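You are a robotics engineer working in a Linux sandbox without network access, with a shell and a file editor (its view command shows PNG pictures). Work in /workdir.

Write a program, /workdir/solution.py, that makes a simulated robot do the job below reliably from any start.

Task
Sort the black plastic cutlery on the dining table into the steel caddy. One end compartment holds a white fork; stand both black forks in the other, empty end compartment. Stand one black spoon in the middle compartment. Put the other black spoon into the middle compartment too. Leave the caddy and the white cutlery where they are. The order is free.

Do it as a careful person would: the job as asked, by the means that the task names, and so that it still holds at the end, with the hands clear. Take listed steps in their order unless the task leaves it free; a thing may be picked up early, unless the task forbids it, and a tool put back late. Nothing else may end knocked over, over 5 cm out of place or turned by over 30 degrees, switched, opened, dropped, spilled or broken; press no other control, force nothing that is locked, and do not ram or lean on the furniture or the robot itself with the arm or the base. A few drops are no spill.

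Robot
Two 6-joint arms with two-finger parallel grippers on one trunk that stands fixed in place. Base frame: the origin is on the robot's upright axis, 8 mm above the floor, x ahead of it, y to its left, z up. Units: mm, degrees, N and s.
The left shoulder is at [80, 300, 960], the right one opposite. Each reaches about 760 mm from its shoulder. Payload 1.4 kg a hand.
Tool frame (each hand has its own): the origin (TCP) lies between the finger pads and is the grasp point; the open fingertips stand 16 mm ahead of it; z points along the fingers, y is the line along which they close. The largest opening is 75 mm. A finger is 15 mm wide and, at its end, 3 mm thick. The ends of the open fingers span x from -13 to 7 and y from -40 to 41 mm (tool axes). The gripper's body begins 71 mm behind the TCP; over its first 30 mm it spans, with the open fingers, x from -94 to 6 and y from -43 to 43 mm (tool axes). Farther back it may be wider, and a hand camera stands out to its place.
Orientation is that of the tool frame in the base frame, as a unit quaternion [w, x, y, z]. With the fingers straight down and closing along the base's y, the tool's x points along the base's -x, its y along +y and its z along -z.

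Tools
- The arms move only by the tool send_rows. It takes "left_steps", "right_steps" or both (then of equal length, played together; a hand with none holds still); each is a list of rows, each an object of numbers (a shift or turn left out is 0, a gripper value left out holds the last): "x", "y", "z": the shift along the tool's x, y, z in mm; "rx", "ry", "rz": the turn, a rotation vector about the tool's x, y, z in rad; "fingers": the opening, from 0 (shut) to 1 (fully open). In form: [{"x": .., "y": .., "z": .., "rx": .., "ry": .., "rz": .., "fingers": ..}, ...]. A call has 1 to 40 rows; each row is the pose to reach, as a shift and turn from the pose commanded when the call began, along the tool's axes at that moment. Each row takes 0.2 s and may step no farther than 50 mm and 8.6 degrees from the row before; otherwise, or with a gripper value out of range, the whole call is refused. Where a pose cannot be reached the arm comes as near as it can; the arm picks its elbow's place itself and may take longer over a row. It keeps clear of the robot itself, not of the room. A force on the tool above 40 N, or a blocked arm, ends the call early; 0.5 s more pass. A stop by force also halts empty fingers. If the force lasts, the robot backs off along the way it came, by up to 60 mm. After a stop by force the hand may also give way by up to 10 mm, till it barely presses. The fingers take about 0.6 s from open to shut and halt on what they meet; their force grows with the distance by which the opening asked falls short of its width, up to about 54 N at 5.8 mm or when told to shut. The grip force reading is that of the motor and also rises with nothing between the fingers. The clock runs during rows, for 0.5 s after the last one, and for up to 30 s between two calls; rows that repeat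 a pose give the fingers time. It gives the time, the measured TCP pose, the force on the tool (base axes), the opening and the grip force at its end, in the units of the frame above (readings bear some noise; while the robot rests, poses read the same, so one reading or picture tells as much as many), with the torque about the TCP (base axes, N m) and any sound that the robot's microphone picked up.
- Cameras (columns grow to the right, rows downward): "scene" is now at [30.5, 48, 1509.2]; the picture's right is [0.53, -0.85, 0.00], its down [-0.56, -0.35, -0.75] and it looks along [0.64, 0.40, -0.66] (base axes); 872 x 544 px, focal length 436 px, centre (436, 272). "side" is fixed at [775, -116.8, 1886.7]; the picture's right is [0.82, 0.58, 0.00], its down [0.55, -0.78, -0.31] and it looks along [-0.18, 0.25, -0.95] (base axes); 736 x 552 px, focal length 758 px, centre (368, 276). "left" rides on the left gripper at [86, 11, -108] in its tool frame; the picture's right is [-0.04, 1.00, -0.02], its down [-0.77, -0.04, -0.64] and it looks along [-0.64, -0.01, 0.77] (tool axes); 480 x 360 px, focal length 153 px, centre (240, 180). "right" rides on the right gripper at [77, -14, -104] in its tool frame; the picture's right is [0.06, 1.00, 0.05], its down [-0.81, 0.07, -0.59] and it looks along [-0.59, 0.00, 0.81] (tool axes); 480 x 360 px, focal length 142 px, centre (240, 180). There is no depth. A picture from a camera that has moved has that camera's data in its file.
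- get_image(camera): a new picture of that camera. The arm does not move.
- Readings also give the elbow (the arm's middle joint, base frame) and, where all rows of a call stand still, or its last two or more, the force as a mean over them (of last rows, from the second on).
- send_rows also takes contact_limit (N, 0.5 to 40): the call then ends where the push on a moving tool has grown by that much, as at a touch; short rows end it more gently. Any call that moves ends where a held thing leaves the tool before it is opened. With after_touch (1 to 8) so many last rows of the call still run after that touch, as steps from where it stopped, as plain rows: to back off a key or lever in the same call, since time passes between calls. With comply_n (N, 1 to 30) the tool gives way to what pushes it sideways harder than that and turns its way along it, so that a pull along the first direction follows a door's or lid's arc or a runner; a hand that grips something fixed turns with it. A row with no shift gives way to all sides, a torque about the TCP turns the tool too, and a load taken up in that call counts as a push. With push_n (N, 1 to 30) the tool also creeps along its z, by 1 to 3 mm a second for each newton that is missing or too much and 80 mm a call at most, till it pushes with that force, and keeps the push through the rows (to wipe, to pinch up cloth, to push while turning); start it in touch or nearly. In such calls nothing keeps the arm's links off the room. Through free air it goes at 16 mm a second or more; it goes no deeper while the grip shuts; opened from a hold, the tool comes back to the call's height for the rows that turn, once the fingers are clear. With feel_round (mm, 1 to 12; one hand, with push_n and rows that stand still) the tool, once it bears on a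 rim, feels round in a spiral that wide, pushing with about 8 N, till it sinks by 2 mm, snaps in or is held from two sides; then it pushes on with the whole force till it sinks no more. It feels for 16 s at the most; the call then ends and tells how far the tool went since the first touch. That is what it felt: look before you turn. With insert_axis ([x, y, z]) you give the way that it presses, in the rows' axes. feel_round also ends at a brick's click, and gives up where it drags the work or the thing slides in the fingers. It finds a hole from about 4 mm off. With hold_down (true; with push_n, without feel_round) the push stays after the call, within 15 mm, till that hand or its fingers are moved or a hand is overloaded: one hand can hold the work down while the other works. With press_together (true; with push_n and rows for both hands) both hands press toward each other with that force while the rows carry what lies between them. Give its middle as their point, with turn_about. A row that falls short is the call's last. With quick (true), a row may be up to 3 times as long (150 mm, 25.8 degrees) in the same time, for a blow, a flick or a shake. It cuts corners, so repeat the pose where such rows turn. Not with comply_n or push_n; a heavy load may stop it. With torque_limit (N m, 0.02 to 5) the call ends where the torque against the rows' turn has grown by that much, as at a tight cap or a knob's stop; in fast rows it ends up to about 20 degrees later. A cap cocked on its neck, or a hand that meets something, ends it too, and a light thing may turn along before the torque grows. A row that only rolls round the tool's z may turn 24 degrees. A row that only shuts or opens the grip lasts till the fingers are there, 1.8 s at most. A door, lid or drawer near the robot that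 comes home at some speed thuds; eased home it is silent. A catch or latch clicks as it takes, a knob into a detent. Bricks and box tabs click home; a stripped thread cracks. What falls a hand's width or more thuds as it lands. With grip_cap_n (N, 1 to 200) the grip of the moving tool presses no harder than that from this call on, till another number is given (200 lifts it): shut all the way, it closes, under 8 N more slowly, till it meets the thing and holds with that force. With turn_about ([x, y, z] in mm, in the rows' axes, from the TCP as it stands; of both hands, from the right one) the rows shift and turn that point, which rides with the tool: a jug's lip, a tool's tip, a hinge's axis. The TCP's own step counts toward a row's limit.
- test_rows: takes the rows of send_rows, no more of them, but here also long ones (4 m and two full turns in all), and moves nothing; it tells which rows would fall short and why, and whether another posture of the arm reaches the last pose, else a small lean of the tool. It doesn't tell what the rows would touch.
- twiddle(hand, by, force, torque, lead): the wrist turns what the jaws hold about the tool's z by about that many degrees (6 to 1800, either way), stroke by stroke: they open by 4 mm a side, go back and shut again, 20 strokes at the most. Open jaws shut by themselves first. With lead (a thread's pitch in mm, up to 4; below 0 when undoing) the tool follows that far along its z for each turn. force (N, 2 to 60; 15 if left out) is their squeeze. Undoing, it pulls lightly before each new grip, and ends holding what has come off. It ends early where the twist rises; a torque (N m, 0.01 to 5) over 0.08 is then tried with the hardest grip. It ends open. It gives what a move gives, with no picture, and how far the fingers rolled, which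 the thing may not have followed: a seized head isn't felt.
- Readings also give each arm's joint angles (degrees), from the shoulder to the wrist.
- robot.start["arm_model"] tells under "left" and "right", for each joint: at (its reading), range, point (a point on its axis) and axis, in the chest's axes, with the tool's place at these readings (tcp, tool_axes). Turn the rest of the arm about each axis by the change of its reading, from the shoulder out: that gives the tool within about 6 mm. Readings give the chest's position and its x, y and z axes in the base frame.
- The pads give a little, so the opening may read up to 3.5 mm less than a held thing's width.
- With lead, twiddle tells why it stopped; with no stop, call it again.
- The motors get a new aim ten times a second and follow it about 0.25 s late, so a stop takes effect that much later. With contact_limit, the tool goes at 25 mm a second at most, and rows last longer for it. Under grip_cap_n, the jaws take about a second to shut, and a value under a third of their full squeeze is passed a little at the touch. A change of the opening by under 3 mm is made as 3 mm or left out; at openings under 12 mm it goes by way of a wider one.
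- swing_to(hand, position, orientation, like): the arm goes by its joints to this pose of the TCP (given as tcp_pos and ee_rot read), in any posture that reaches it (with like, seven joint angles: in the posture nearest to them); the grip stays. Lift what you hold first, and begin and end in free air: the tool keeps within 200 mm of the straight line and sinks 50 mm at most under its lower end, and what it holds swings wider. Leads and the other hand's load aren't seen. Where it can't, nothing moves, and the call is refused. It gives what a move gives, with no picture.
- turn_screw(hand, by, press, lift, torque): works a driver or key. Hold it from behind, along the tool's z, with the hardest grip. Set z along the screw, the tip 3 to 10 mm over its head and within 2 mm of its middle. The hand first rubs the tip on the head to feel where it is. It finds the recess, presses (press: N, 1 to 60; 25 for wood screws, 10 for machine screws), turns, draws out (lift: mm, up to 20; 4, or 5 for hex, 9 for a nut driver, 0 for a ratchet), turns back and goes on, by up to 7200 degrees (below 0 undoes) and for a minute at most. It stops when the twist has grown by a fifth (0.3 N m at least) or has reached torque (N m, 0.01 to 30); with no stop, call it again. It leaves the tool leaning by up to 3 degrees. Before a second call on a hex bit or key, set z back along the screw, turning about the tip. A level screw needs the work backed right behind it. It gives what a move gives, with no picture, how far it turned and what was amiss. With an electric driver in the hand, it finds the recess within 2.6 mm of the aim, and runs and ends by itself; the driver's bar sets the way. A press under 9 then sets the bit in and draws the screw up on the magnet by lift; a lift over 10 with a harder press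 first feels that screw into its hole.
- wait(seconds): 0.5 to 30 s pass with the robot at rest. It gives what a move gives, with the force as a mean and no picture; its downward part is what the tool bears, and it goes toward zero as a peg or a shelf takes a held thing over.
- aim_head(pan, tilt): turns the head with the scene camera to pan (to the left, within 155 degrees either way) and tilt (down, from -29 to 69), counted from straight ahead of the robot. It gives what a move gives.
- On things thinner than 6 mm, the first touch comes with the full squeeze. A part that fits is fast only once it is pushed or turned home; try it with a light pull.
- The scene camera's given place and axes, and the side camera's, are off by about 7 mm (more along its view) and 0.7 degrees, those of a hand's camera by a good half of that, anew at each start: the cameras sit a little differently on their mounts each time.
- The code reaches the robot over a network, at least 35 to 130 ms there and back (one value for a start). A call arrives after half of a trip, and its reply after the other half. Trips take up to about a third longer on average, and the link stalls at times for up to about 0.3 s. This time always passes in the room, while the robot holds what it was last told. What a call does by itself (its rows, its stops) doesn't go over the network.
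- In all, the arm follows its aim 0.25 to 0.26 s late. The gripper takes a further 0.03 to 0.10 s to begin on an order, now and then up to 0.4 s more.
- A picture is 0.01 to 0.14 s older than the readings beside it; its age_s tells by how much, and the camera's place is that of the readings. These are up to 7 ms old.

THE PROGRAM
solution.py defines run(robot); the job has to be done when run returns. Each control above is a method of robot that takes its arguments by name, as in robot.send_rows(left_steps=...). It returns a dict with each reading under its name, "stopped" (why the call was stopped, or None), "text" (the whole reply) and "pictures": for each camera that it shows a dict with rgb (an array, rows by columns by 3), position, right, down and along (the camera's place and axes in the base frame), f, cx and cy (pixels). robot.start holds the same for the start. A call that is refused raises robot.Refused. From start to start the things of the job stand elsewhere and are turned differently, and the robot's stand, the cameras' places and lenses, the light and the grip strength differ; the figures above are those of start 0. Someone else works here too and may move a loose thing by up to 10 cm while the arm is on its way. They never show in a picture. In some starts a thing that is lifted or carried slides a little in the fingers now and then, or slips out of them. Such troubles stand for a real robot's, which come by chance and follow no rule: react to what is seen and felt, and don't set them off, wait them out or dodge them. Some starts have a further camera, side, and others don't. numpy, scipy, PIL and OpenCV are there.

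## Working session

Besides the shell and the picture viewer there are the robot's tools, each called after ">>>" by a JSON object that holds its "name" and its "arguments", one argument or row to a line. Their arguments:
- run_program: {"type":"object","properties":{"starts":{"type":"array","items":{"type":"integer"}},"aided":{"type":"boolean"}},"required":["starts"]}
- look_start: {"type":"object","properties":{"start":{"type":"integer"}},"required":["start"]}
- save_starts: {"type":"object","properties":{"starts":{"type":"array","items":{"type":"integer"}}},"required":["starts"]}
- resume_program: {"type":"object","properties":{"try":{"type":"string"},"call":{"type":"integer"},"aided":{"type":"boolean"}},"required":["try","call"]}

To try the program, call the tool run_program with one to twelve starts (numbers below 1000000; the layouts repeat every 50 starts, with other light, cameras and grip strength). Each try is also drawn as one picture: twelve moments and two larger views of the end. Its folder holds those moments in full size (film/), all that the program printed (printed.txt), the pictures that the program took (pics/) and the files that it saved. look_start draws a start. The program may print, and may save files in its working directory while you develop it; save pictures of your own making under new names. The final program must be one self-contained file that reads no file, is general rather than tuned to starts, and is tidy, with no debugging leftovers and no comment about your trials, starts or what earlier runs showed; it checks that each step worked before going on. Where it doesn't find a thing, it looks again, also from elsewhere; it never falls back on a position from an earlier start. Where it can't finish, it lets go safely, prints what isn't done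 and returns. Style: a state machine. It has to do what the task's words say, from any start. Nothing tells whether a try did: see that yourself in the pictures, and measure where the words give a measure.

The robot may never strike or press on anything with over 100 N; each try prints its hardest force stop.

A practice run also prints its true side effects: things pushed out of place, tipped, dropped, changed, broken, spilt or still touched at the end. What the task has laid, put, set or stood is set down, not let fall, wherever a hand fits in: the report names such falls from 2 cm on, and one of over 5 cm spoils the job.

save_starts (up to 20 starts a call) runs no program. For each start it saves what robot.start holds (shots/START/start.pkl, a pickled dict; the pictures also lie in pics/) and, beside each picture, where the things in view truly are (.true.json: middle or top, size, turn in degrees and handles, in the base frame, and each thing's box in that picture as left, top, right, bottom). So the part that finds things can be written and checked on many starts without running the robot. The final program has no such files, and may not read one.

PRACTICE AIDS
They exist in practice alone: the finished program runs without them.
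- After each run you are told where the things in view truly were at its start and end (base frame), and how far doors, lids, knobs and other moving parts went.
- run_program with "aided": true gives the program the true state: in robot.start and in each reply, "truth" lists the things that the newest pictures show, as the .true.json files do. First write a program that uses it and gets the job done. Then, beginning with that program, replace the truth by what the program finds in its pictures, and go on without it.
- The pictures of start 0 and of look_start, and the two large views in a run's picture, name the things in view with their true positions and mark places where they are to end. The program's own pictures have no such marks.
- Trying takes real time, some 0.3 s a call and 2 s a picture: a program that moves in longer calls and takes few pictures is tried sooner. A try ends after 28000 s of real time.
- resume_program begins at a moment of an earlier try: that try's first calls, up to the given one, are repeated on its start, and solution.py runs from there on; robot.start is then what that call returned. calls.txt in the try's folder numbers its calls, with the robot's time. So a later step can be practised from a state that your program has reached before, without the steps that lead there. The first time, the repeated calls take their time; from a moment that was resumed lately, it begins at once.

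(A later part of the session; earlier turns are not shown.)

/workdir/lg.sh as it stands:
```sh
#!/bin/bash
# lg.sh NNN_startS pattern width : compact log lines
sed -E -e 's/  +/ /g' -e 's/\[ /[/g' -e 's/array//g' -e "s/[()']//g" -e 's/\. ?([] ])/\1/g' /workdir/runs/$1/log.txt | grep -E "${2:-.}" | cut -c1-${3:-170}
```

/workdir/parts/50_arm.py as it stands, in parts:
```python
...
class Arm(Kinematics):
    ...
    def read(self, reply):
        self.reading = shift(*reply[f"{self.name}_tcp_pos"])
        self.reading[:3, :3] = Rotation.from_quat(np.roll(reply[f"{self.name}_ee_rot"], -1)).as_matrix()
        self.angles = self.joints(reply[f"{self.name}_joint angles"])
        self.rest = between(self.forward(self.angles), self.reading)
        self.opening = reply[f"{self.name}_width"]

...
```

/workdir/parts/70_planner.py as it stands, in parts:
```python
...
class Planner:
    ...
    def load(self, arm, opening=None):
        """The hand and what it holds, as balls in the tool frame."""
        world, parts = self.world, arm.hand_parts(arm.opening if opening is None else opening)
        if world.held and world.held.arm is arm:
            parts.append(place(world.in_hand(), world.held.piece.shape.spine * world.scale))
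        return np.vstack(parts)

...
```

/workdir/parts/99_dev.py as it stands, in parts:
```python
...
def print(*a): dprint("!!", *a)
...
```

```bash
cd /workdir && bash lg.sh 030_start20 '' 165 | awk '/t=366.0/{c=1} c' | grep -vE 'out of sight|scene (fork|spoon)v?[1-3]|scene (forkv|spoon)|fingers|left spoon' | head -120
```

```text
== recover t=366.0
== retire t=366.0
 211 l n5 tool [688.8 31.5 52.7] lag [-1.1 -0.5 -10.6] 1.0 w 18.0 off [-2.3 0.8 -4.3] 0.8 
 212 l n5 tool [666.6 41.6 94.9] lag [-0.3 0.2 -10.1] 1.1 w 18.0 off [-1.6 1.4 -2.8] 0.9 
 213 l n27 tool [334.3 298.8 728.9] lag [3.5 -2.3 0.6] 0.3 w 18.0 
== survey t=375.5
 214 scene caddy: FAIL n76 0.42 sur 0 [804.2 129.8 345.9] z 806.0 s 1.075
 216 scene caddy: ok n76 0.56 sur 14 [805.4 131.9 346] z 806.3 s 1.073
 216 scene fork0: ok n74 0.89 sur 0 [698.6 42.5 -172.6] z 806.3 s 1.073 ERR [-20.4 10.5 1.7] 0.4 0.0
 table 806.3 1.073 caddy [805.4 131.9 346] [0, [699., 43., -173]] [0, 1.1, 0.89, 2, 0.93, 0.54, 1, 0.8, 0.48, 0, 0.81, 0.0]
 IN [f, [-60., -28., 96], 95, 1, s, [16., 17., 84], 113, -6, s, [5., -29., 92], 93, 3]
== choose t=377.2
 cost 43.2 left fork [698.6 42.5 -172.6] pad [52 0 12] z [-70.7 0 -70.7] x 1 spot [543.4, 103.9], 90 q [-29.3 71.9 35.5 34.2 -24.7 -26.2] cpu 0.6
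== approach t=377.2
 217 l n25 tool [641.3 35.6 133.5] lag [1.4 0.6 7.2] 0.7 w 57.0 
 218 left fork0: ok n-74 0.81 sur 12 [706.5 37 -173] z 805.8 s 1.075 ERR [-12.5 5 1.2] -0.0 0.0
 219 l n3 tool [648.7 31.1 65.7] lag [2.6 -0.9 6.3] 0.6 w 43.2 
 220 left fork0: ok n74 0.82 sur 1 [707.3 36 -173] z 805.7 s 1.076 ERR [-11.7 4 1.2] 0.0 0.0
 221 l n3 tool [644.4 32 29.7] lag [1.1 0.9 4] 0.4 w 43.2 off [-4.2 3.2 -4.6] 0.4 
 222 l n2 tool [645.2 31.7 25.3] lag [2.9 -0.1 6.1] 1.0 w 43.2 off [-3.4 2.9 -4.4] 0.3 
 223 l n2 tool [644.3 31.2 15.2] lag [2.9 -0.2 2.3] 0.8 w 43.2 off [-4.3 2.4 -12.1] 0.7 
 224 l n2 tool [642.3 32.9 16.1] lag [1.9 0.4 3.9] 0.5 w 43.2 off [-6.3 4.1 -11.1] 1.2 
 225 l n2 tool [641.4 32.7 15.3] lag [2.8 0.7 7] 1.4 w 43.2 off [-7.1 3.9 -12] 1.1 
 226 left fork0: ok n61 0.43 sur 1 [708 35.3 -173] z 805.8 s 1.076 ERR [-11 3.3 1.3] -0.0 0.0
== grasp t=396.7
 227 l n2 tool [642.9 33 14.8] lag [4 -0.2 23.1] 1.9 w 43.0 off [-6.4 4.9 2.7] 0.9 
 228 l n2 tool [643.1 32.8 14.5] lag [5.9 1.1 29.3] 2.2 w 43.0 off [-6.2 4.7 5.9] 0.8 
 229 l n2 tool [643.5 32.7 14.8] lag [7 1 35.2] 2.6 w 42.9 off [-5.9 4.6 9.7] 0.8 
 230 l n2 tool [643 32.8 13.7] lag [8 0.9 40.3] 3.1 w 43.0 off [-6.4 4.7 12.1] 1.0 
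 231 l n2 tool [648.4 27.8 14.7] lag [13.8 -4 40.6] 5.0 w 24.1 tip [7.7 -85.8 4.5] 
 232 l n2 tool [648.7 28 14.5] lag [14 -3.8 40.4] 5.0 w 23.6 tip [8.1 -86.1 4.3] 
== lift t=404.4
 233 l n4 tool [644.3 30.4 17.1] lag [2.2 2.1 -7.3] 0.3 w 23.6 tip [3.3 -85 7] off [-4.4 2.4 -22.4] 2.5 
 234 l n4 tool [639.7 30.2 39.8] lag [0.1 1.3 -10] 0.8 w 23.6 tip [-0.5 -87.3 32.6] off [-4.5 -0.2 -22.3] 3.2 
== lay_down t=407.2
 236 l n15 tool [576.5 146.4 104.5] lag [0 0 0] 0.0 w 0.0 tip [-147.1 -156.4 64.9] {stopped: stopped in row 13 left hand: the held thing left the tool; the commanded
!! lay_down: stopped in row 13 left hand: the held thing left the tool; the commanded pose is now the measured one
== recover t=410.6
 237 l n2 tool [578.2 146.5 104.6] lag [1.7 0 0.1] 0.3 w 36.0 tip [-145.2 -155.9 65.3] 
== retire t=412.2
 238 l n4 tool [578.4 145.8 127.4] lag [0.4 -0.7 3.2] 0.9 w 36.0 off [0.2 -0.6 -2.2] 0.4 
 239 l n4 tool [578.9 144.7 174.3] lag [1 -2.7 -7.8] 0.9 w 36.0 off [0.5 -1.2 1.9] 0.3 
 240 l n21 tool [329.9 299.9 731.1] lag [-2.5 -1.2 1.7] 0.5 w 36.0 
== survey t=419.9
 241 scene caddy: ok n77 0.56 sur 1 [807.1 130.9 346.1] z 805.6 s 1.077
 241 scene fork0: ok n74 0.93 sur 0 [546.7 75.5 109.9] z 805.6 s 1.077 ERR [-13.3 7.5 1] -0.1 0.0
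 table 805.6 1.077 caddy [807 130.9 346.1] [0, [547., 75., 110]] [0, 1.06, 0.93, 2, 0.94, 0.58, 1, 0.81, 0.47, 0, 0.82, 0.0]
 IN [f, [-62., -28., 96], 95, 1, s, [14., 18., 84], 113, -6, s, [3., -28., 92], 93, 3]
== choose t=419.9
 cost 17.7 left fork [546.7 75.5 109.9] pad [5.4 0 10.8] z [-37.5 0 -92.7] x 1 spot [545.1, 102.9], 90 q [-22.3 59.6 51.4 54.6 17 47.4] cpu 0.8
== approach t=419.9
 242 l n23 tool [545 85.9 134.2] lag [1.9 0.8 6.6] 1.0 w 40.0 
 243 left fork0: ok n74 0.79 sur 25 [552.6 71.6 110.4] z 805.6 s 1.078 ERR [-7.4 3.6 1.1] 0.4 0.0
 244 l n3 tool [547.3 82.2 69.8] lag [1 0.8 7.7] 0.9 w 27.0 
 245 left fork0: ok n74 0.89 sur 5 [554.9 71 110.4] z 805.2 s 1.078 ERR [-5.1 3 0.7] 0.4 0.0
 246 l n3 tool [550 80.2 36.2] lag [1.3 -1.4 10.4] 1.3 w 27.0 off [-1.3 -0.4 0.7] 0.1 
 247 left fork0: ok n74 0.89 sur 1 [555.5 70.4 110.3] z 805.2 s 1.078 ERR [-4.5 2.4 0.6] 0.3 0.0
== grasp t=434.8
 248 l n2 tool [551.8 80 33.6] lag [0.3 -1.1 7.7] 0.8 w 27.0 off [-0.1 -0 1.1] 0.2 
 249 l n2 tool [552.2 78.1 33] lag [1.5 -2.4 9.7] 1.0 w 27.0 off [0.3 -1.9 4] 0.5 
 250 l n2 tool [553.5 79.7 27.5] lag [3.1 -3.4 11.1] 1.4 w 27.0 off [1.6 -0.3 2] 0.3 
 251 l n2 tool [552.8 79.4 22.4] lag [0.9 -0.7 -1.8] 0.2 w 27.0 off [0.9 -0.6 0.4] 0.2 
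 252 l n2 tool [552.1 79.1 18] lag [2.4 -3 6.1] 1.0 w 27.0 off [0.2 -0.9 -0.5] 0.3 
 253 l n2 tool [552.9 80.7 17.9] lag [4.1 -2.4 14.8] 1.6 w 27.1 off [1 0.7 2.9] 0.1 
 254 l n2 tool [551.9 79.2 17.5] lag [3.8 -1.9 14.6] 1.0 w 27.1 off [-0 -0.8 6] 0.1 
 255 l n2 tool [553.3 79.6 17.7] lag [2.4 -2.4 13.4] 0.5 w 27.1 off [1.4 -0.4 9.7] 0.2 
 256 l n2 tool [552.7 78.5 17.6] lag [1.8 -3.5 13.3] 0.9 w 8.5 tip [-179.7 -189.5 4.4] 
 257 l n2 tool [552.7 78.5 17.6] lag [1.8 -3.5 13.3] 0.9 w 8.5 tip [-179.7 -189.5 4.4] 
== lift t=446.6
 258 l n4 tool [555 77.4 41.3] lag [1 -1.7 -0.2] 0.2 w 8.4 tip [-177.1 -190.1 28.5] off [2.3 -1.1 -1.3] 0.2 
 259 l n4 tool [555.6 77.7 79] lag [1.1 -2.1 -7.4] 0.8 w 8.4 tip [-176 -189.8 71.2] off [0.6 0.3 -7.3] 0.5 
== lay_down t=449.4
 261 l n4 tool [544.6 111 69.5] lag [1 -2.9 2.7] 0.9 w 8.4 tip [-225.5 -173.9 57.8] 
 262 l n3 tool [543.5 111.9 36.3] lag [-1.8 -2.2 6.4] 0.8 w 8.4 tip [-228.7 -173.4 22.1] off [-1.6 -1.3 0.9] 0.5 
 263 l n2 tool [543.7 112.7 32.5] lag [-0.2 -2.9 7.2] 1.0 w 8.4 tip [-228.3 -172.4 18] off [-1.3 -0.5 -0.3] 0.3 
 264 l n2 tool [544.8 112.2 29.1] lag [1.4 -3.2 7.7] 0.6 w 8.4 tip [-227.3 -172.7 14.5] off [-0.3 -1 -0.3] 0.5 
 265 l n2 tool [546.2 112 26.6] lag [-1.3 -2.9 -5.3] 0.6 w 8.4 tip [-225.3 -172.5 12.4] off [1.1 -1.2 0.8] 0.3 
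 266 l n2 tool [545.3 111.9 24.7] lag [0.1 -3.5 4.2] 0.5 w 8.4 tip [-227 -172.9 10.4] off [0.3 -1.3 2.4] 0.4 
 267 l n2 tool [546.3 111.9 21.7] lag [0.9 -4.5 2.5] 0.9 w 8.4 tip [-225.4 -172.5 7.5] off [1.2 -1.3 2.9] 0.5 
 268 l n2 tool [547.1 111.4 17.9] lag [5 -5.8 14] 1.6 w 8.5 tip [-224.7 -173 4.5] off [2.1 -1.7 2.6] 0.5 
 269 l n2 tool [547.2 111.5 18.9] lag [1.7 -5.2 4.3] 0.8 w 8.4 tip [-224.1 -172.8 5.7] off [2.1 -1.6 7.1] 0.9 
 270 l n2 tool [547 111.9 17.8] lag [6.9 -6.6 24.6] 2.5 w 8.5 tip [-224.6 -172.4 4.5] off [1.9 -1.2 9.5] 0.8 
 271 l n2 tool [550.8 111.6 18.1] lag [10.8 -6.9 24.8] 3.4 w 18.6 tip [-220.4 -171.7 5] 
== retire t=461.4
 272 l n4 tool [548.9 111.6 36.5] lag [-3.1 -3.6 -5.6] 1.0 w 18.4 off [-1.9 -0.1 -6.6] 0.7 
 273 l n4 tool [548.5 112.6 73.4] lag [-0.4 -4.3 -6.5] 0.7 w 18.4 off [-0.4 1 -8.1] 0.6 
 274 l n25 tool [331.9 295 730.5] lag [-0 -3.8 0.3] 0.7 w 18.4 
== survey t=469.8
 275 scene caddy: ok n76 0.53 sur 1 [806.8 128.6 346.2] z 805.2 s 1.078
 275 scene fork0: ok n74 0.94 sur 0 [537.1 101.6 90.6] z 805.2 s 1.078 ERR [-10.9 3.6 0.6] 0.6 0.0
 table 805.2 1.078 caddy [806.8 128.6 346.2] [0, [537., 102., 91]] [0, 1.07, 0.94, 2, 0.94, 0.59, 1, 0.8, 0.47, 0, 0.81, 0.0]
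 IN [f, [-63., -25., 97], 95, 1, s, [14., 20., 85], 113, -6, s, [2., -26., 93], 93, 3]
== choose t=469.8
 cost 1.4 left fork [537.1 101.6 90.6] pad [52.3 0 8.4] z [-17.4 0 -98.5] x -1 spot None q [-8.7 55.8 61.6 62 10.6 -97.6] cpu 0.5
== approach t=469.8
 276 l n24 tool [538.2 153.4 133.2] lag [1.7 0.2 6.4] 1.2 w 56.5 
 277 left fork0: ok n74 0.71 sur 25 [542.6 98.3 90.1] z 805.0 s 1.078 ERR [-5.4 0.3 0.4] 0.1 0.0
 278 l n3 tool [540.7 149 68.3] lag [0.8 -1.7 6.4] 0.9 w 43.5 
 279 left fork0: ok n74 0.75 sur 3 [543.7 96.8 90] z 804.6 s 1.079 ERR [-4.3 -1.2 0.1] -0.0 0.0
 280 l n3 tool [543.1 146.1 36.8] lag [3.2 -1.4 10.9] 1.5 w 43.5 off [-0.6 -2.4 2.1] 0.6 
 281 left fork0: ok n72 0.77 sur 1 [543.9 95.5 90] z 804.6 s 1.079 ERR [-4.1 -2.5 0] -0.0 0.0
== grasp t=484.7
 282 l n2 tool [542.4 147.9 33.6] lag [-1.2 -1 6] 0.7 w 43.5 off [-1.5 0.6 0.3] 0.2 
 283 l n2 tool [544 146.2 29.3] lag [1 -1 7.5] 0.8 w 43.5 off [0 -1 -0.5] 0.1 
 284 l n2 tool [545.5 146.6 29.3] lag [2.7 -2.8 8.3] 1.2 w 43.5 off [1.5 -0.6 3] 0.4 
 285 l n2 tool [543 147.6 20.2] lag [1.9 -1.7 8] 0.9 w 43.5 off [-0.9 0.4 -2.6] 0.6 
 286 l n2 tool [543.8 147.8 19.8] lag [-0.9 0.2 -1.9] 0.6 w 43.6 off [-0.1 0.6 2.1] 0.1 
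 287 l n2 tool [543.3 146.7 18.7] lag [2.5 -1.1 14.8] 1.0 w 43.6 off [-0.6 -0.5 4.5] 0.3 
 288 l n2 tool [543.4 147.2 18.5] lag [2.5 -1.9 20.5] 1.0 w 43.6 off [-0.5 -0 7.8] 0.3 
 289 l n2 tool [543.3 146.8 18] lag [3.4 -1.8 26.8] 1.2 w 43.6 off [-0.6 -0.4 10.8] 0.5 
 290 l n2 tool [542.8 146.8 17.3] lag [2.9 -1.8 26.8] 1.9 w 26.2 tip [-228.1 -178 7] 
 291 l n2 tool [542.6 146.8 17.3] lag [2.7 -1.8 26.8] 1.8 w 25.6 tip [-228.5 -178.1 6.6] 
== lift t=497.2
 292 l n4 tool [542.9 146.9 32] lag [-2.7 -1.1 -7.9] 1.1 w 25.6 tip [-228.3 -177.9 21.7] off [0.3 0.1 -10.3] 0.3 
 293 l n4 tool [546.2 148.1 73] lag [-0.7 -0.5 -5.6] 0.8 w 25.6 tip [-224.8 -175.8 62.5] off [3.3 1.2 -4] 0.4 
 294 left held: ok n52 0.88 sur 0 [0.6 0.1 0.4 1.4 1.5 -0.7] ERR [-2 -2.5 2.7] 0.1 2.8
== carry t=500.0
 295 l n21 tool [628.5 93.6 190.7] lag [0.6 1.2 -9.5] 1.4 w 25.6 tip [-223.1 -47.7 66.4] 
 296 left caddy: FAIL n33 0.09 sur 2 [806.7 126.8 346.3] z 804.7 s 1.079 ERR [-24.3 3.8 -0.5] -1.7 0.0
 297 l n9 tool [613.5 225 220.7] lag [1 -5.4 -3.1] 1.1 w 25.6 tip [-264.9 18 95.7] 
```

```bash
cd /workdir && sed -n 219,226p runs/030_start20/calls.txt | cut -c1-400; python3 - <<'E'
import pickle
for n in ('220','226'):
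    d=pickle.load(open(f'runs/030_start20/fit/{n}_left.pkl','rb'))
    print(d['read']['text'][:700])
E
cat tmp/replay.py | head -40; cat lib_dev.py | head -40
```

```text
219 390.6 s send_rows
220 390.7 s get_image
221 392.3 s send_rows
222 393.3 s send_rows
223 394.3 s send_rows
224 395.7 s send_rows
225 396.7 s send_rows
226 396.8 s get_image
time_s: 390.6
left_tcp_pos: [651.6, 27.8, 870.4]
left_ee_rot: [0.417, -0.051, 0.908, 0.009]
left_ft_force: [4.0, -1.6, 1.3]
left_ft_torque: [0.06, 0.03, -0.01]
left_width: 43.2
left_grip_force: 0.1
left_joint angles: [29.3, 67.4, 0.0, 35.4, 33.2, 114.8, 25.6]
left_elbow: [289.9, 171.0, 1061.1]
right_tcp_pos: [343.7, -296.4, 1527.7]
right_ee_rot: [0.905, -0.001, 0.426, 0.001]
right_ft_force: [0.1, -0.9, 0.6]
right_ft_torque: [0.03, 0.02, 0.04]
right_width: 75.0
right_grip_force: 0.1
right_joint angles: [1.3, -21.9, 0.0, 71.9, 0.4, 90.8, -0.8]
right_elbow: [-19.1, -301.8, 1205.0]
left joints allow a turn about the tool's z of: [30.0, -90.0]
chest position: [-0.1, 0.1, 959.9]
chest axes: [[1.0,
time_s: 396.7
left_tcp_pos: [643.9, 29.5, 819.7]
left_ee_rot: [0.374, -0.04, 0.926, 0.031]
left_ft_force: [-4.6, 1.7, 0.8]
left_ft_torque: [-0.01, -0.02, 0.02]
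left_width: 43.2
left_grip_force: 0.1
left_joint angles: [29.4, 77.6, 0.0, 23.4, 41.2, 114.5, 25.9]
left_elbow: [301.9, 163.1, 1016.1]
right_tcp_pos: [343.7, -296.3, 1527.7]
right_ee_rot: [0.905, -0.001, 0.426, 0.001]
right_ft_force: [-0.4, -1.6, -0.5]
right_ft_torque: [0.01, 0.03, 0.03]
right_width: 75.0
right_grip_force: 0.0
right_joint angles: [1.4, -21.9, 0.0, 71.9, 0.4, 90.8, -0.8]
right_elbow: [-19.1, -301.8, 1205.0]
left joints allow a turn about the tool's z of: [0.0, -90.0]
chest position: [-0.1, 0.1, 959.9]
chest axes: [[1.0
"""views(run): (call, View, pkl) for every picture that a run took."""
from dev import *
from PIL import Image
def views(run):
    pk=sorted(glob.glob(f'runs/{run}/fit/*.pkl')); pn=[p for p in sorted(glob.glob(f'runs/{run}/pics/*.png')) if '/000_' not in p]
    for a,b in zip(pk,pn):
        n,cam=os.path.basename(a)[:-4].split('_'); assert cam in b,(a,b)
        d=pickle.load(open(a,'rb')); v=View(cam,dict(d['pic'],rgb=np.array(Image.open(b).convert('RGB')))); v.pose=d['pose']; v.path=b
        yield int(n),v,d
import re
def world_at(name,v,d):
    """A World with the belief as it was when this picture was taken."""
    st=startof(name); w=World(Still(st))
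    for a in w.arms.values(): a.read(d['read'])
    w.belief.mean,w.belief.covariance=d['mean'].copy(),d['cov'].copy()
    for k,b in d['blocks'].items():
        if k in('caddy','held'): w.belief.blocks[k]=b
        elif 'Piece' in k: w.belief.blocks[k]=b
    w.standing={k:[h for h in v_ if np.shape(h)==(2,2)] for k,v_ in d['standing'].items()}
    v.pose=w.camera(v); return w
def startof(name):
    s=int(name.split('start')[1])
    f=f'runs/{name}/start.pkl'
    return pickle.load(open(f,'rb')) if os.path.exists(f) else start(s)
import json,pickle,glob,os,numpy as np
def truth(s):
    out={}
    for f in glob.glob(f'shots/{s}/pics/*.true.json'):
        for t in json.load(open(f))['things']:
            out[(t['name'],tuple(t.get('centre',t.get('top'))))]=t
    return list(out.values())
def start(s): return pickle.load(open(f'shots/{s}/start.pkl','rb'))
```

View /workdir/runs/030_start20/fit/214_scene.jpg

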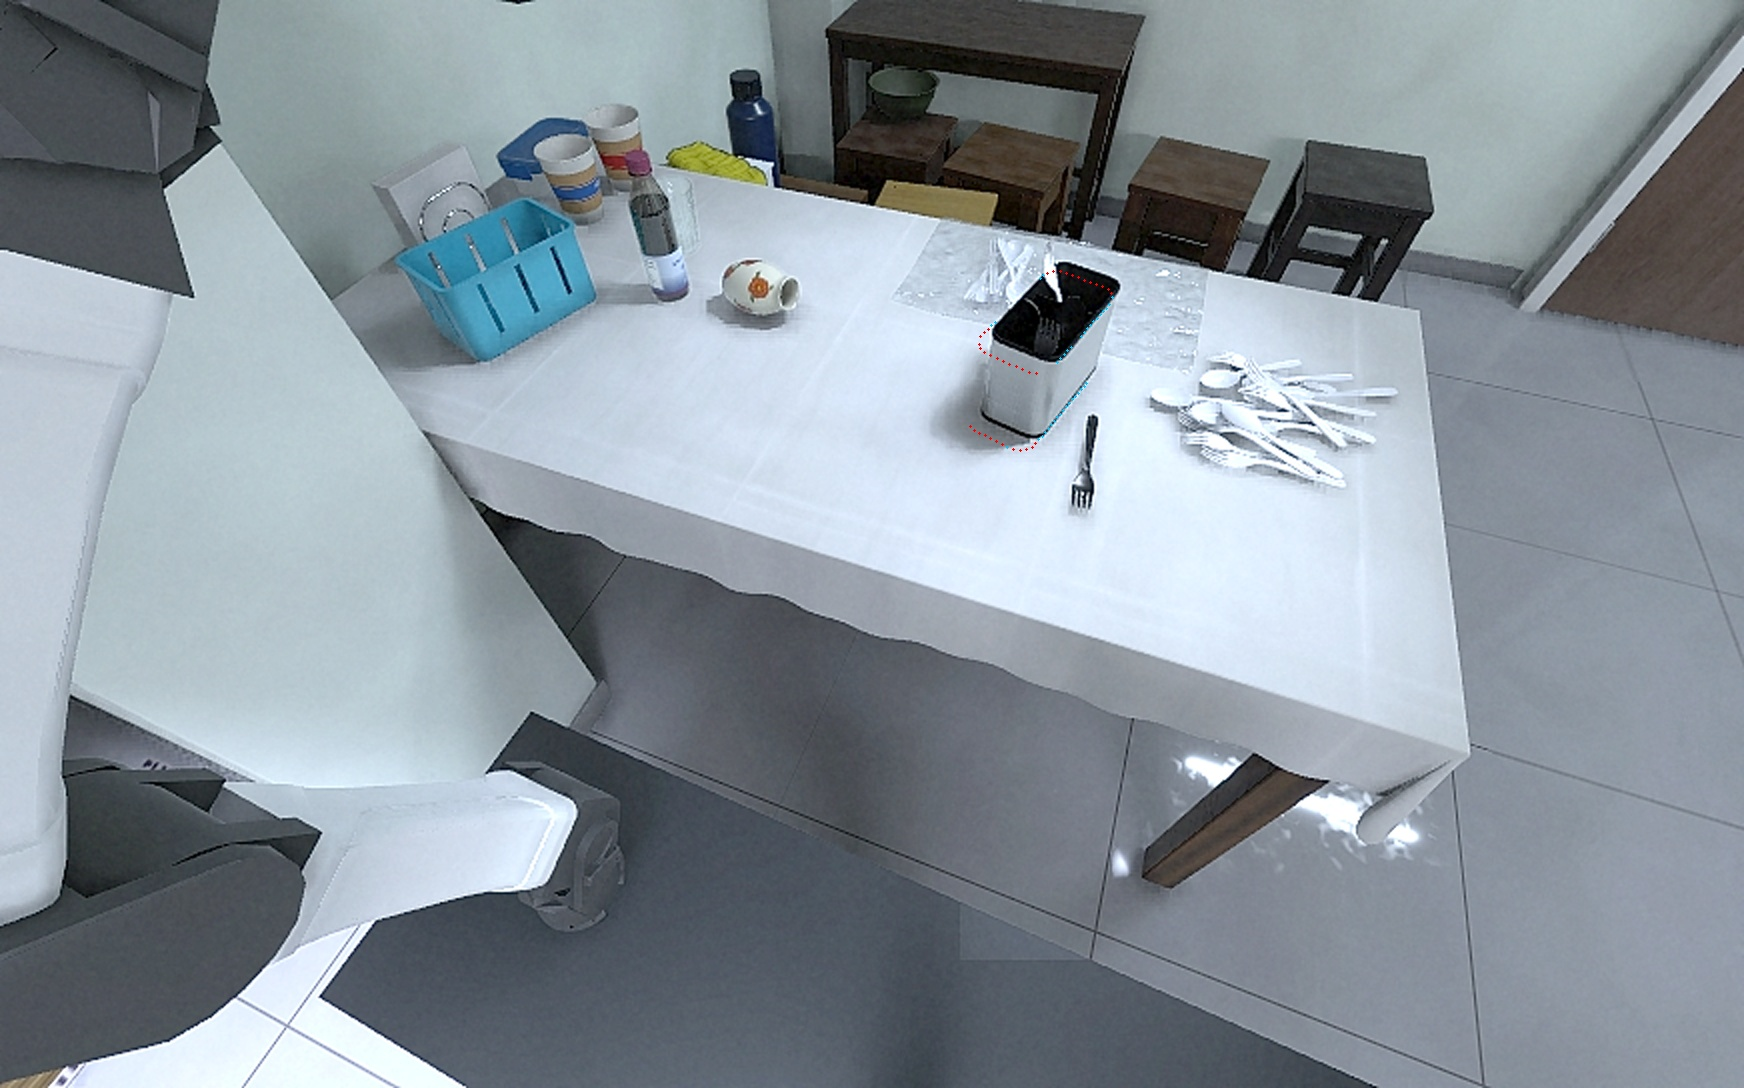

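```bash
cd /workdir && cat tmp/t_stat.py; python3 tmp/t_stat.py 021 028 030
```

```text
import re,glob,sys,numpy as np,collections
T=collections.defaultdict(list)
for f in sorted(sum((glob.glob(f'runs/{g}_*/log.txt') for g in sys.argv[1:]),[])):
    for blk in open(f).read().split('== choose')[1:]:
        m=re.search(r'cost \S+ \w+ (\w+) .*pad \[(.*?)\] z \[(.*?)\].*spot (.)',blk)
        if not m or '== grasp' not in blk: continue
        pad,z=(np.array(x.split(),float) for x in m.group(2,3)); z/=np.linalg.norm(z); roll=abs(np.degrees(np.arctan2(z[1],-z[2])))
        bad=re.search(r'!! (\w+):',blk)
        T[m[1][:4],'head' if pad[0]>35 else 'neck',int(round(roll))].append(bad[1][:2]+':'+f[6:8]+'/'+f.split('start')[1][:-8] if bad else '')
for k in sorted(T): print(k,len(T[k]),[x for x in T[k] if x])
('fork', 'head', 0) 68 ['li:28/27', 'li:28/28', 'li:30/20', 'la:30/20', 'ca:30/20', 'ca:30/20', 'li:30/20', 'ca:30/20', 'ca:30/20']
('fork', 'head', 4) 4 ['li:30/50', 'li:30/53', 'li:30/74']
('fork', 'neck', 0) 28 ['la:30/5']
('fork', 'neck', 10) 5 []
('fork', 'neck', 25) 4 ['la:21/20']
('spoo', 'head', 0) 56 []
('spoo', 'head', 4) 5 ['li:28/29']
('spoo', 'head', 8) 2 []
('spoo', 'head', 9) 3 ['gr:28/15']
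('spoo', 'head', 14) 2 ['lo:21/20', 'gr:28/25']
('spoo', 'neck', 0) 18 []
('spoo', 'neck', 10) 3 []
('spoo', 'neck', 18) 3 []
```

```bash
cd /workdir && bash lg.sh 030_start66 '' 165 | awk '/== aim/{c++} c>=3' | grep -vE 'out of sight|scene (fork|spoon)|fingers|right spoon' | awk '/== aim/{p=1} /== choose/{p=0} p' | head -60
```

```text
== aim t=342.6
 206 scene caddy: ok n21 0.99 sur 0 [609.5 -599.3 309.4] z 796.8 s 1.078 ERR [0.5 1.7 0.6] 0.4 0.0
 207 right held: ok n44 0.75 sur 0 [0.7 -0.1 1.4 -0.5 -2.6 -0.4] ERR [-2.6 5.1 0.9] -23.5 -2.6
 208 r n2 tool [577.8 -515.2 319.9] lag [-2.8 -1.6 3.1] 0.4 w 25.5 tip [-66.7 21.8 179.1] off [0.3 -0.6 -0.9] 0.2 
 209 r n3 tool [576 -516.6 285.3] lag [1.9 -0.2 -4.9] 0.7 w 25.5 tip [-67 19 144.4] off [-1.5 -2 0] 0.2 
 cost 0.8 seat [-2.9 5.2] head -2 q [-13.1 24.6 68.3 21.8 36.9 9.8] [-12.3 27.9 102.8 -15.7 37.6 10.3]
== lower t=345.2
 210 r n6 tool [576.3 -515.3 248.5] lag [-1.6 -0.3 8.8] 0.5 w 25.5 tip [-68.5 19.6 107.6] off [-1.2 -0.7 -0.1] 0.5 
 211 r n6 tool [572.5 -510.7 213.2] lag [-0.7 -1.2 8.6] 0.4 w 25.5 tip [-74 19.7 72.3] off [-0.9 -1 0.2] 0.5 
 212 r n6 tool [569.1 -506.1 181] lag [-0.1 -1.1 8.3] 0.3 w 25.5 tip [-79.2 20 40.3] off [-0.8 -0.8 -0.2] 0.2 
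 213 r n4 tool [569.7 -505.7 161.3] lag [0.6 -0 8.4] 0.4 w 25.5 tip [-79.1 20.6 20.6] off [-0.1 -0.4 -0.5] 0.2 
 214 r n3 tool [569.3 -506.2 151.3] lag [0.4 -0.6 8] 0.3 w 25.5 tip [-79.4 21 10.4] off [-0.5 -0.9 -0.8] 0.3 
== release t=353.1
 215 r n2 tool [569.2 -505.6 150.4] lag [0.3 -0 7.1] 0.6 w 35.6 tip [-79.4 21.7 9.6] 
 216 r n6 tool [571.2 -502.2 184.9] lag [-1.1 -1.1 -10.7] 1.1 w 35.6 off [1.2 1.6 -0.4] 0.7 
 217 r n5 tool [555.1 -479.4 212.3] lag [2.9 -1.8 -1.6] 0.2 w 35.6 off [1.3 0.6 2] 0.6 
== retire t=357.6
 219 r n4 tool [555.3 -479.7 237.9] lag [-0.4 -2 -9] 1.1 w 35.6 off [0.2 -0.2 0.6] 0.2 
 220 r n4 tool [556.4 -477.8 283.6] lag [0.7 -1.5 -8.3] 1.0 w 35.6 off [1.1 1.9 0.7] 0.3 
 221 r n18 tool [342.2 -303.6 731.8] lag [1.3 -2.1 -0.9] 0.6 w 35.6 
== survey t=365.1
 222 scene caddy: ok n46 0.95 sur 0 [609.5 -599.3 309.4] z 796.8 s 1.078
 table 796.8 1.078 caddy [609.5 -599.3 309.4] [0, [462., -482., -1]] [0, 1.07, 0.94]
 IN [f, [-85., 24., 95], 98, -1, s, [-22., -24., 92], 96, 1, s, [-9., 21., 84], 113, -8]
== aim t=449.8
 277 scene caddy: ok n29 0.99 sur 0 [609.9 -599.4 309.4] z 796.5 s 1.079 ERR [0.9 1.6 0.3] 0.4 0.0
 278 right held: ok n48 0.79 sur 0 [-0.5 -0 1.1 -0.1 -1.6 -0.4] ERR [-0.6 4.4 0.6] 12.9 -2.1
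 279 r n2 tool [533.1 -551.8 316.9] lag [-2.4 -0.5 0.8] 0.6 w 25.5 tip [-67.1 -21.3 177.4] off [0.1 -0.5 -2.7] 0.4 
 280 r n3 tool [532 -552.7 284.6] lag [1.9 0.5 -2.2] 0.7 w 25.5 tip [-67.4 -23.8 145] off [-1 -1.4 0.6] 0.4 
 cost 1.3 seat [-2.9 -5.2] head 1 q [-20.7 14.2 84.3 12.5 27.8 10.7] [-20 20.7 115.8 -25.4 28.4 11]
== lower t=452.6
 281 r n6 tool [531.6 -553.3 247.1] lag [-1.3 0.1 8.1] 0.5 w 25.5 tip [-67.4 -23.9 107.6] off [-1.4 -2 -0.2] 0.4 
 282 r n6 tool [527.7 -548.5 211.2] lag [-0.7 -1.6 7.4] 0.6 w 25.5 tip [-73.1 -24.4 71.6] off [-1.2 -2.1 -0.6] 0.4 
 283 r n5 tool [525 -542.9 178.9] lag [0 -1.6 7.1] 0.3 w 25.5 tip [-79.3 -23.4 39.4] off [-0.3 -0.9 -1] 0.5 
 284 r n4 tool [524.9 -542.9 160.9] lag [0.5 -0.7 7.5] 0.2 w 25.5 tip [-79.5 -22.3 21.4] off [-0.4 -0.9 0.4] 0.3 
 285 r n3 tool [524.8 -542.4 150.4] lag [0.5 -1.1 7.2] 0.7 w 25.5 tip [-79.3 -22.1 11] off [-0.6 -0.4 -0.4] 0.1 
== release t=460.2
 286 r n2 tool [524.6 -542.4 150.4] lag [0.3 -1.1 7.2] 0.7 w 35.6 tip [-79.4 -22.4 11] 
 287 r n6 tool [523.8 -542.3 186.7] lag [-1.6 -1.7 -8.4] 0.8 w 35.6 off [1.3 0.5 1.4] 0.7 
 288 r n5 tool [506.4 -520 213.4] lag [2.3 -2.5 -0.3] 0.4 w 35.6 off [1 0.8 1.8] 0.7 
== retire t=464.8
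 290 r n4 tool [506.2 -518.4 238.8] lag [-1.2 -1.1 -7.5] 0.9 w 35.6 off [-0.2 1.5 0.4] 0.2 
 291 r n4 tool [507.1 -516 283.6] lag [0.1 -1.2 -8] 1.2 w 35.6 off [0.9 2.4 -0.2] 0.2 
 292 r n18 tool [342.2 -304.2 732.4] lag [1.7 -3.1 -0.6] 0.7 w 35.6 
== survey t=471.9
 293 scene caddy: ok n38 0.93 sur 0 [609.9 -599.4 309.4] z 796.5 s 1.079
 table 796.5 1.079 caddy [609.9 -599.4 309.4] [] []
 IN [f, [-52., 9., 81], 124, -22, f, [-87., -25., 96], 98, 0, s, [-22., -25., 93], 96, 1, s, [-9., 21., 85], 113, -8]
== report t=471.9
END cpu 77 grasps 8 setbacks 0
```

```bash
cd /workdir && bash lg.sh 030_start66 'IN |== survey' 165; python3 - <<'E'
import pickle,glob
for f in sorted(glob.glob('runs/030_start66/fit/2[2-9]*.pkl')):
    d=pickle.load(open(f,'rb'))
    print(f[-14:],[(t['centre'],t['tilt'],t['yaw'],t['foot_top_z']) for t in d['truth'] if 'fork' in t['name'] and t['centre'][2]>850 and t['centre'][1]>-560 and t['centre'][0]>555])
E
cat mont.py | head -20
```

```text
== survey t=11.4
 IN []
== survey t=73.2
 IN []
== survey t=135.7
 IN [s, [-9., 21., 84], 113, -8]
== survey t=192.6
 IN [s, [-10., 21., 84], 113, -8]
== survey t=252.7
 IN [s, [-22., -25., 92], 96, 1, s, [-9., 21., 84], 113, -8]
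== survey t=304.2
 IN [s, [-22., -24., 92], 96, 1, s, [-9., 21., 84], 113, -8]
== survey t=365.1
 IN [f, [-85., 24., 95], 98, -1, s, [-22., -24., 92], 96, 1, s, [-9., 21., 84], 113, -8]
== survey t=414.3
 IN [f, [-52., 10., 80], 124, -22, s, [-22., -24., 92], 96, 1, s, [-9., 21., 84], 113, -8]
== survey t=471.9
 IN [f, [-52., 9., 81], 124, -22, f, [-87., -25., 96], 98, 0, s, [-22., -25., 93], 96, 1, s, [-9., 21., 85], 113, -8]
/222_scene.pkl [([574.0, -518.0, 892.0], 98, 120.0, [805.0, 979.0])]
/224_right.pkl [([574.0, -518.0, 892.0], 98, 120.0, [805.0, 979.0])]
/226_right.pkl [([574.0, -518.0, 892.0], 98, 120.0, [805.0, 979.0])]
/228_right.pkl [([584.0, -553.0, 877.0], 124, 42.0, [800.0, 953.0])]
/240_right.pkl [([584.0, -553.0, 877.0], 124, 42.0, [800.0, 953.0])]
/254_scene.pkl [([584.0, -553.0, 877.0], 124, 42.0, [800.0, 953.0])]
/256_right.pkl [([584.0, -553.0, 877.0], 124, 42.0, [800.0, 953.0])]
/258_right.pkl [([584.0, -553.0, 877.0], 124, 42.0, [800.0, 953.0])]
/260_right.pkl [([584.0, -553.0, 877.0], 124, 42.0, [800.0, 953.0])]
/273_right.pkl [([584.0, -553.0, 877.0], 124, 42.0, [800.0, 953.0])]
/275_right.pkl [([584.0, -553.0, 877.0], 124, 42.0, [800.0, 953.0])]
/277_scene.pkl [([584.0, -553.0, 877.0], 124, 42.0, [800.0, 953.0])]
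/278_right.pkl [([584.0, -553.0, 877.0], 124, 42.0, [800.0, 953.0])]
/289_right.pkl [([584.0, -553.0, 877.0], 124, 42.0, [800.0, 953.0])]
/293_scene.pkl [([584.0, -553.0, 877.0], 124, 42.0, [800.0, 953.0])]
import sys,cv2,numpy as np
def mont(files,out,cols=2,w=None,gamma=0.7):
    ims=[cv2.imread(f) if isinstance(f,str) else f for f in files]
    if w: ims=[cv2.resize(i,(w,int(i.shape[0]*w/i.shape[1])),interpolation=cv2.INTER_AREA if w<i.shape[1] else cv2.INTER_CUBIC) for i in ims]
    H=max(i.shape[0] for i in ims);W=max(i.shape[1] for i in ims)
    rows=-(-len(ims)//cols); M=np.zeros((rows*H,cols*W,3),np.uint8)
    for k,i in enumerate(ims):
        M[k//cols*H:k//cols*H+i.shape[0],k%cols*W:k%cols*W+i.shape[1]]=(255*(i/255.)**gamma).astype(np.uint8)
        if isinstance(files[k],str): cv2.putText(M,files[k].split('/')[-1][:-4],(k%cols*W+3,k//cols*H+14),0,.45,(0,255,255),1)
    cv2.imwrite(out,M)
if __name__=='__main__': mont(sys.argv[4:],sys.argv[1],int(sys.argv[2]),int(sys.argv[3]) or None)
```

```bash
cd /workdir && bash lg.sh 030_start66 '' 185 | awk '/t=365.1/{c=1} c' | grep -vE 'out of sight|scene (fork|spoon)|fingers|right spoon' | sed -n 5,30p; ls runs/030_start66/film; python3 mont.py tmp/m.png 2 800 runs/030_start66/fit/226_right.jpg runs/030_start66/fit/228_right.jpg
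```

```text
== choose t=365.1
 cost 15.8 right fork [461.6 -481.7 -0.8] pad [-32.3 0 8] z [0 0 -100] x -1 spot [451.5, -471.3], 75 q [-23.9 46.5 78.2 54.7 0.4 -25.9] cpu 0.9
== approach t=365.1
 223 r n23 tool [428 -479.1 130.1] lag [0.9 2.1 4] 0.8 w 42.6 
 224 right fork0: ok n74 0.76 sur 1 [460.5 -482.5 -0.9] z 796.7 s 1.078 ERR [-0.5 0.5 1.2] 0.1 0.0
 225 r n10 tool [418.4 -475.5 66.6] lag [2 0.9 5.5] 0.6 w 29.7 
 226 right fork0: ok n54 0.86 sur 1 [460.6 -481.4 -1.2] z 796.8 s 1.078 ERR [-0.4 1.6 1.2] -0.2 0.0
 227 r n3 tool [425.7 -480.4 35] lag [-2.3 1 4.4] 0.6 w 29.7 off [-0.5 0.3 1] 0.4 
 228 right fork0: ok n65 0.92 sur 0 [460.3 -481.8 -1.3] z 796.8 s 1.078 ERR [-0.7 1.2 1.3] -0.3 0.0
== grasp t=379.6
 229 r n2 tool [427 -480.6 31.3] lag [-0.3 1.6 3.9] 0.4 w 29.7 off [1 0.4 -0.2] 0.2 
 230 r n2 tool [425.5 -480.6 27.7] lag [0.4 0.6 0.3] 0.2 w 29.7 off [-0.5 0.4 -0.3] 0.2 
 231 r n2 tool [424.9 -480.2 23.7] lag [1.3 -0.4 5.6] 0.7 w 29.7 off [-1.1 0.9 -0.8] 0.2 
 232 r n2 tool [425.5 -480.2 20.1] lag [-0.4 0.9 4] 0.2 w 29.7 off [-0.5 0.9 -1] 0.3 
 233 r n2 tool [425.6 -480.6 18.4] lag [1.4 0.6 5.9] 0.5 w 29.7 off [-0.4 0.4 0.8] 0.3 
 234 r n2 tool [426.4 -481.7 17] lag [2.3 -0.9 9.3] 0.7 w 29.7 off [0.4 -0.7 2.9] 0.2 
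 235 r n2 tool [426.7 -481.1 17] lag [2.5 -0.7 13.4] 0.7 w 29.4 off [0.7 -0.1 6.4] 0.1 
 236 r n2 tool [426.9 -480.8 16.6] lag [2.7 -0.4 13.4] 0.9 w 10.9 tip [-241.6 -105.5 3.5] 
 237 r n2 tool [426.8 -481.1 16.6] lag [2.5 -0.7 13.4] 0.9 w 10.4 tip [-241.6 -105.7 3.5] 
== lift t=390.9
 238 r n4 tool [427.2 -481.7 38.1] lag [-2.9 1.5 -6.8] 1.2 w 10.4 tip [-240.8 -105.7 25] off [0.5 -0.6 -3.4] 0.1 
 239 r n4 tool [427.7 -481.7 80] lag [-2.1 1.2 -7.9] 1.2 w 10.4 tip [-240.5 -105.3 66.9] off [0.5 -0 -3.1] 0.0 
== lay_down t=393.6
 241 r n11 tool [442.9 -506.3 69.6] lag [0.4 -1.9 3.7] 0.9 w 10.4 tip [-147.5 -112.5 56.7] 
 242 r n3 tool [442.2 -504.3 35.1] lag [2 -1.7 7.8] 1.3 w 10.4 tip [-149.3 -111.7 22.1] off [-0.4 0.2 1.1] 0.4 
 243 r n2 tool [442.3 -504.7 33.3] lag [2.2 -1.2 8.8] 1.4 w 10.4 tip [-149 -111.9 20.3] off [-0.3 -0.2 1.7] 0.4 
00_0s.png
01_25s.png
02_62s.png
03_88s.png
04_120s.png
05_149s.png
06_204s.png
07_244s.png
08_321s.png
09_365s.png
10_450s.png
11_472s.png
```

View /workdir/tmp/m.png

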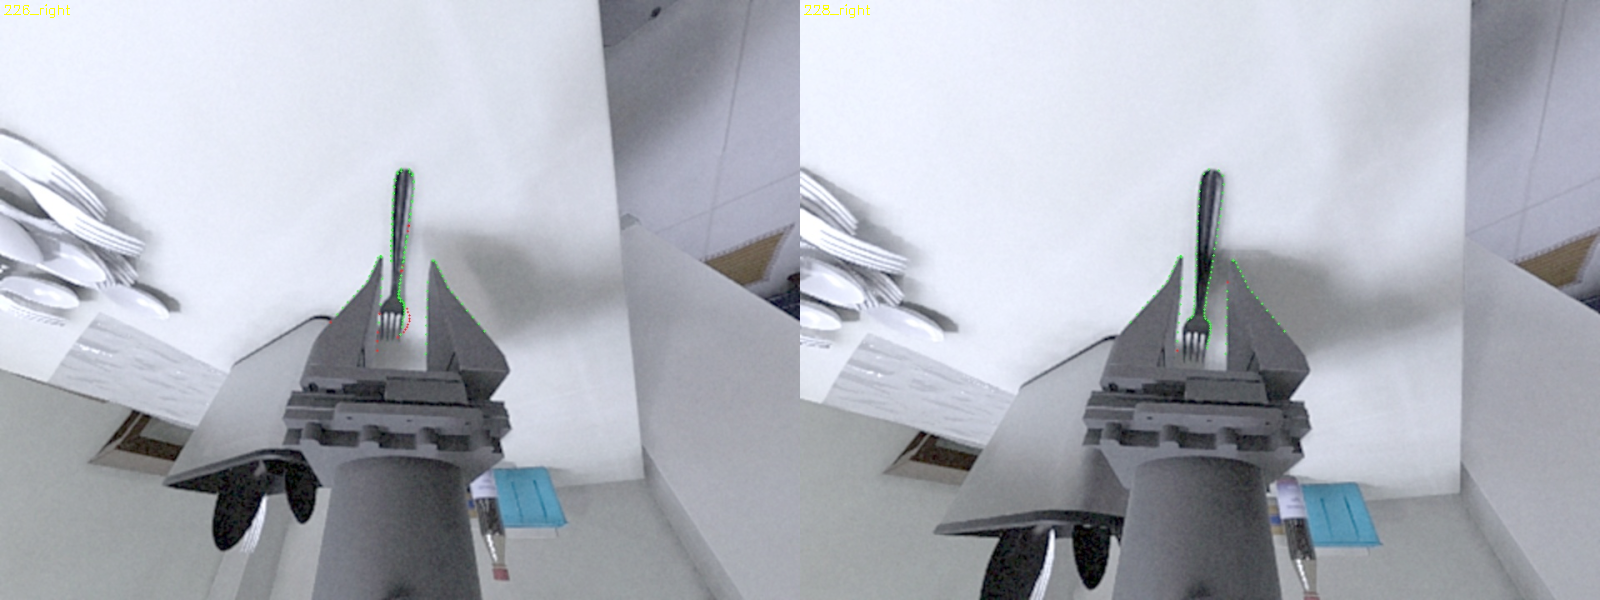

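```bash
cd /workdir && for s in 50 53 74; do echo "#### $s"; bash lg.sh 030_start$s '' 175 | grep -vE 'out of sight|scene |fingers|(left|right) spoon' | grep -B22 -m1 '!! lift' | grep -E 'cost|tool|held|fork' | tail -15; done
```

```text
#### 50
 128 l n3 tool [582.1 270.6 65.7] lag [-0.8 -1.9 3.5] 0.6 w 41.6 
 129 left fork1: ok n66 0.68 sur 1 [581.4 225.2 86.5] z 793.2 s 0.991 ERR [0.4 2.2 -0.9] 0.5 0.0
 130 l n3 tool [582.7 271.7 33.6] lag [-0.6 0.3 4.8] 0.5 w 41.6 off [-1 -0.1 -1.7] 0.3 
 131 left fork1: ok n62 0.68 sur 2 [581.3 223.7 86.2] z 793.1 s 0.992 ERR [0.3 0.7 -0.9] 0.2 0.0
 132 l n2 tool [583.4 270.3 30] lag [2.4 1.7 8.2] 0.9 w 41.6 off [-0.5 0.1 -0.4] 0.2 
 133 l n2 tool [582.1 271.2 24.9] lag [-2.6 0.8 -4.5] 0.8 w 41.6 off [-1.7 1 -1.9] 0.4 
 134 l n2 tool [581.8 270.5 21.3] lag [-0.7 1.5 4.5] 0.2 w 41.6 off [-2 0.2 -1.1] 0.4 
 135 l n2 tool [583.3 270.6 19.9] lag [-1.6 1.1 6.4] 0.3 w 41.6 off [-0.5 0.3 1.1] 0.3 
 136 l n2 tool [583.9 270.6 20.2] lag [-2.8 1.1 0] 0.9 w 41.6 off [0 0.3 4.8] 0.1 
 137 l n2 tool [583.9 270.8 19.6] lag [1.1 1.3 17.6] 1.0 w 41.6 off [0.1 0.5 7.8] 0.4 
 138 l n2 tool [583.7 270.4 19.4] lag [1.2 0.9 23.6] 1.0 w 41.6 off [-0.1 0.1 11.1] 0.4 
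 139 l n2 tool [580.8 270.3 17.8] lag [-1.8 0.8 22.8] 0.3 w 24.0 tip [-238 -62.4 4.5] 
 140 l n2 tool [580.7 270.2 17.8] lag [-1.9 0.7 22.8] 0.3 w 23.2 tip [-238.1 -62.5 4.4] 
 141 l n4 tool [582.8 268.9 20.6] lag [0 0 0] 0.0 w 0.0 tip [-236.1 -63.6 7.7] off [2.1 -1.3 -22.2] 0.8 {stopped: stopped in row 3 left hand: the held thing left the tool; the
!! lift: stopped in row 3 left hand: the held thing left the tool; the commanded pose is now the measured one
#### 53
#### 74
 86 l n23 tool [533.1 339.9 131.8] lag [-0 -0.4 4.2] 0.9 w 56.1 
 87 left fork1: ok n65 0.88 sur 1 [520.2 294.1 75.6] z 807.7 s 1.033 ERR [-2.8 1.1 0.9] -0.4 0.0
 88 l n3 tool [531.3 340.5 67.1] lag [-1 -0.6 4.7] 0.4 w 43.2 
 89 left fork1: ok n63 0.89 sur 0 [519.6 294.1 75.5] z 807.8 s 1.033 ERR [-3.4 1.1 1] -0.5 0.0
 90 l n3 tool [527.7 341 31.8] lag [-0.7 -1.6 3.8] 0.8 w 43.2 off [-3.6 -0.4 -3.6] 0.2 
 91 l n2 tool [531 341.2 31] lag [-0.1 0.3 3.9] 0.4 w 43.2 off [-0.3 -0.2 -0.7] 0.2 
 92 left fork1: ok n60 0.84 sur 6 [517.4 292.8 75.3] z 808.2 s 1.032 ERR [-5.6 -0.2 1.4] -0.7 0.0
 93 l n2 tool [528 339.7 24] lag [-2.4 0.2 -9] 1.4 w 43.2 off [-1.2 -0.4 -3.5] 0.7 
 94 l n2 tool [529.3 340.1 23.2] lag [-1.5 -0.8 -5.4] 0.7 w 43.2 off [0.1 0 1.7] 0.4 
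 95 l n2 tool [529.3 341.3 22.4] lag [2.4 0.9 10.1] 1.1 w 43.2 off [0.1 1.2 4.4] 0.5 
 96 l n2 tool [529.6 339.8 22.4] lag [3.5 1.1 16] 1.4 w 43.2 off [0.4 -0.3 7.8] 0.4 
 97 l n2 tool [525 340.2 18.6] lag [-0.7 1 15.5] 0.6 w 24.8 tip [-389.8 -206.6 5.2] 
 98 l n2 tool [525 340.1 18.4] lag [-0.7 0.9 15.3] 0.6 w 24.3 tip [-389.9 -206.7 5] 
 99 l n4 tool [529.7 341.8 37.6] lag [0 0 0] 0.0 w 0.0 tip [-385.8 -209.6 23.7] off [4.6 1.7 -5.8] 0.4 {stopped: stopped in row 4 left hand: the held thing left the tool; the 
!! lift: stopped in row 4 left hand: the held thing left the tool; the commanded pose is now the measured one
```

```bash
cd /workdir && cp -r parts old/p30 && cat dev.py && python3 - <<'E'
import re,glob,numpy as np
S={'scene':[], 'hand':[]}
for f in glob.glob('runs/0[23][08]_*/log.txt'):
    if '030_start20' in f: continue
    for m in re.finditer(r'(\w+) caddy: (ok|FAIL) n(-?\d+) (\S+)',open(f).read()):
        S['scene' if m[1]=='scene' else 'hand'].append(float(m[4]))
for k,v in S.items(): print(k,len(v),np.percentile(v,[0,1,2,5,10,50]))
E
```

```text
import sys,time; sys.path[:0]=['.']
from lib_dev import *
from mont import mont
exec(compile(''.join(open(f).read() for f in sorted(glob.glob(os.environ.get('PARTS','parts')+'/[1-8]*.py'))),'ALL','exec'))
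np.set_printoptions(precision=1,suppress=True,linewidth=200)
def tcp(r,h):
    p=shift(*r[h+'_tcp_pos']); p[:3,:3]=Rotation.from_quat(r[h+'_ee_rot'],scalar_first=True).as_matrix(); return p
def facts(s):
    T=truth(s); l=[t for t in T if 'left caddy' in t['name']][0]; sc=l['size'][1]/78; z=l['top'][2]-9.5*sc
    ct=np.array(l['top'][:2])+57.5*sc*spin('z',l['yaw'])[:2,0]
    return z,sc,np.r_[ct,l['yaw']],T
def draw(v,pts,path=None,k=2,im=None,col=(0,255,0)):
    if im is None:
        g=np.clip(v.rgb/np.percentile(v.rgb,98),0,1)**.8
        im=cv2.resize((g[...,::-1]*255).astype(np.uint8),None,fx=k,fy=k,interpolation=cv2.INTER_CUBIC)
    for p in np.reshape(pts,(-1,2)):
        if np.all(np.abs(p)<5000): cv2.circle(im,tuple(int(x) for x in np.round((p+.5)*k-.5)),1,col,-1)
    if path: cv2.imwrite(path,im)
    return im
class Still:
    def __init__(s,d): s.start=d
    def get_image(s,camera): return s.start
def nearest(T,p):
    t=min((t for t in T if 'plastic' in t['name']),key=lambda t:np.hypot(t['centre'][0]-p[0],t['centre'][1]-p[1]))
    return t,np.r_[p[:2]-np.array(t['centre'][:2]),wrap(p[2]-t['yaw'])]
def blacks(s):
    z,sc,c,T=facts(s); C=shift(*c[:2])@spin('z',c[2]); P=[t for t in T if 'plastic' in t['name'] and t['tilt']<30]
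    pile=[t for t in T if 'plastic' in t['name'] and t['tilt']>150]; m=np.mean([t['centre'] for t in pile],0)
    return [t for t in P if t['tilt']<2 and norm(np.array(t['centre'])-m)>0],m
def true_world(s):
    d=start(s); z,sc,c,T=facts(s); w=World(Still(d)); v=w.look('scene')
    w.belief.reset('table',[z,sc],[.5,.002]); w.belief.reset('caddy',c,[.5,.5,.5]); w.see(v,'caddy')
    return w,v
scene 248 [0.74   0.8047 0.81   0.88   0.9    0.94  ]
hand 194 [0.61   0.6993 0.7172 0.75   0.763  0.88  ]
```

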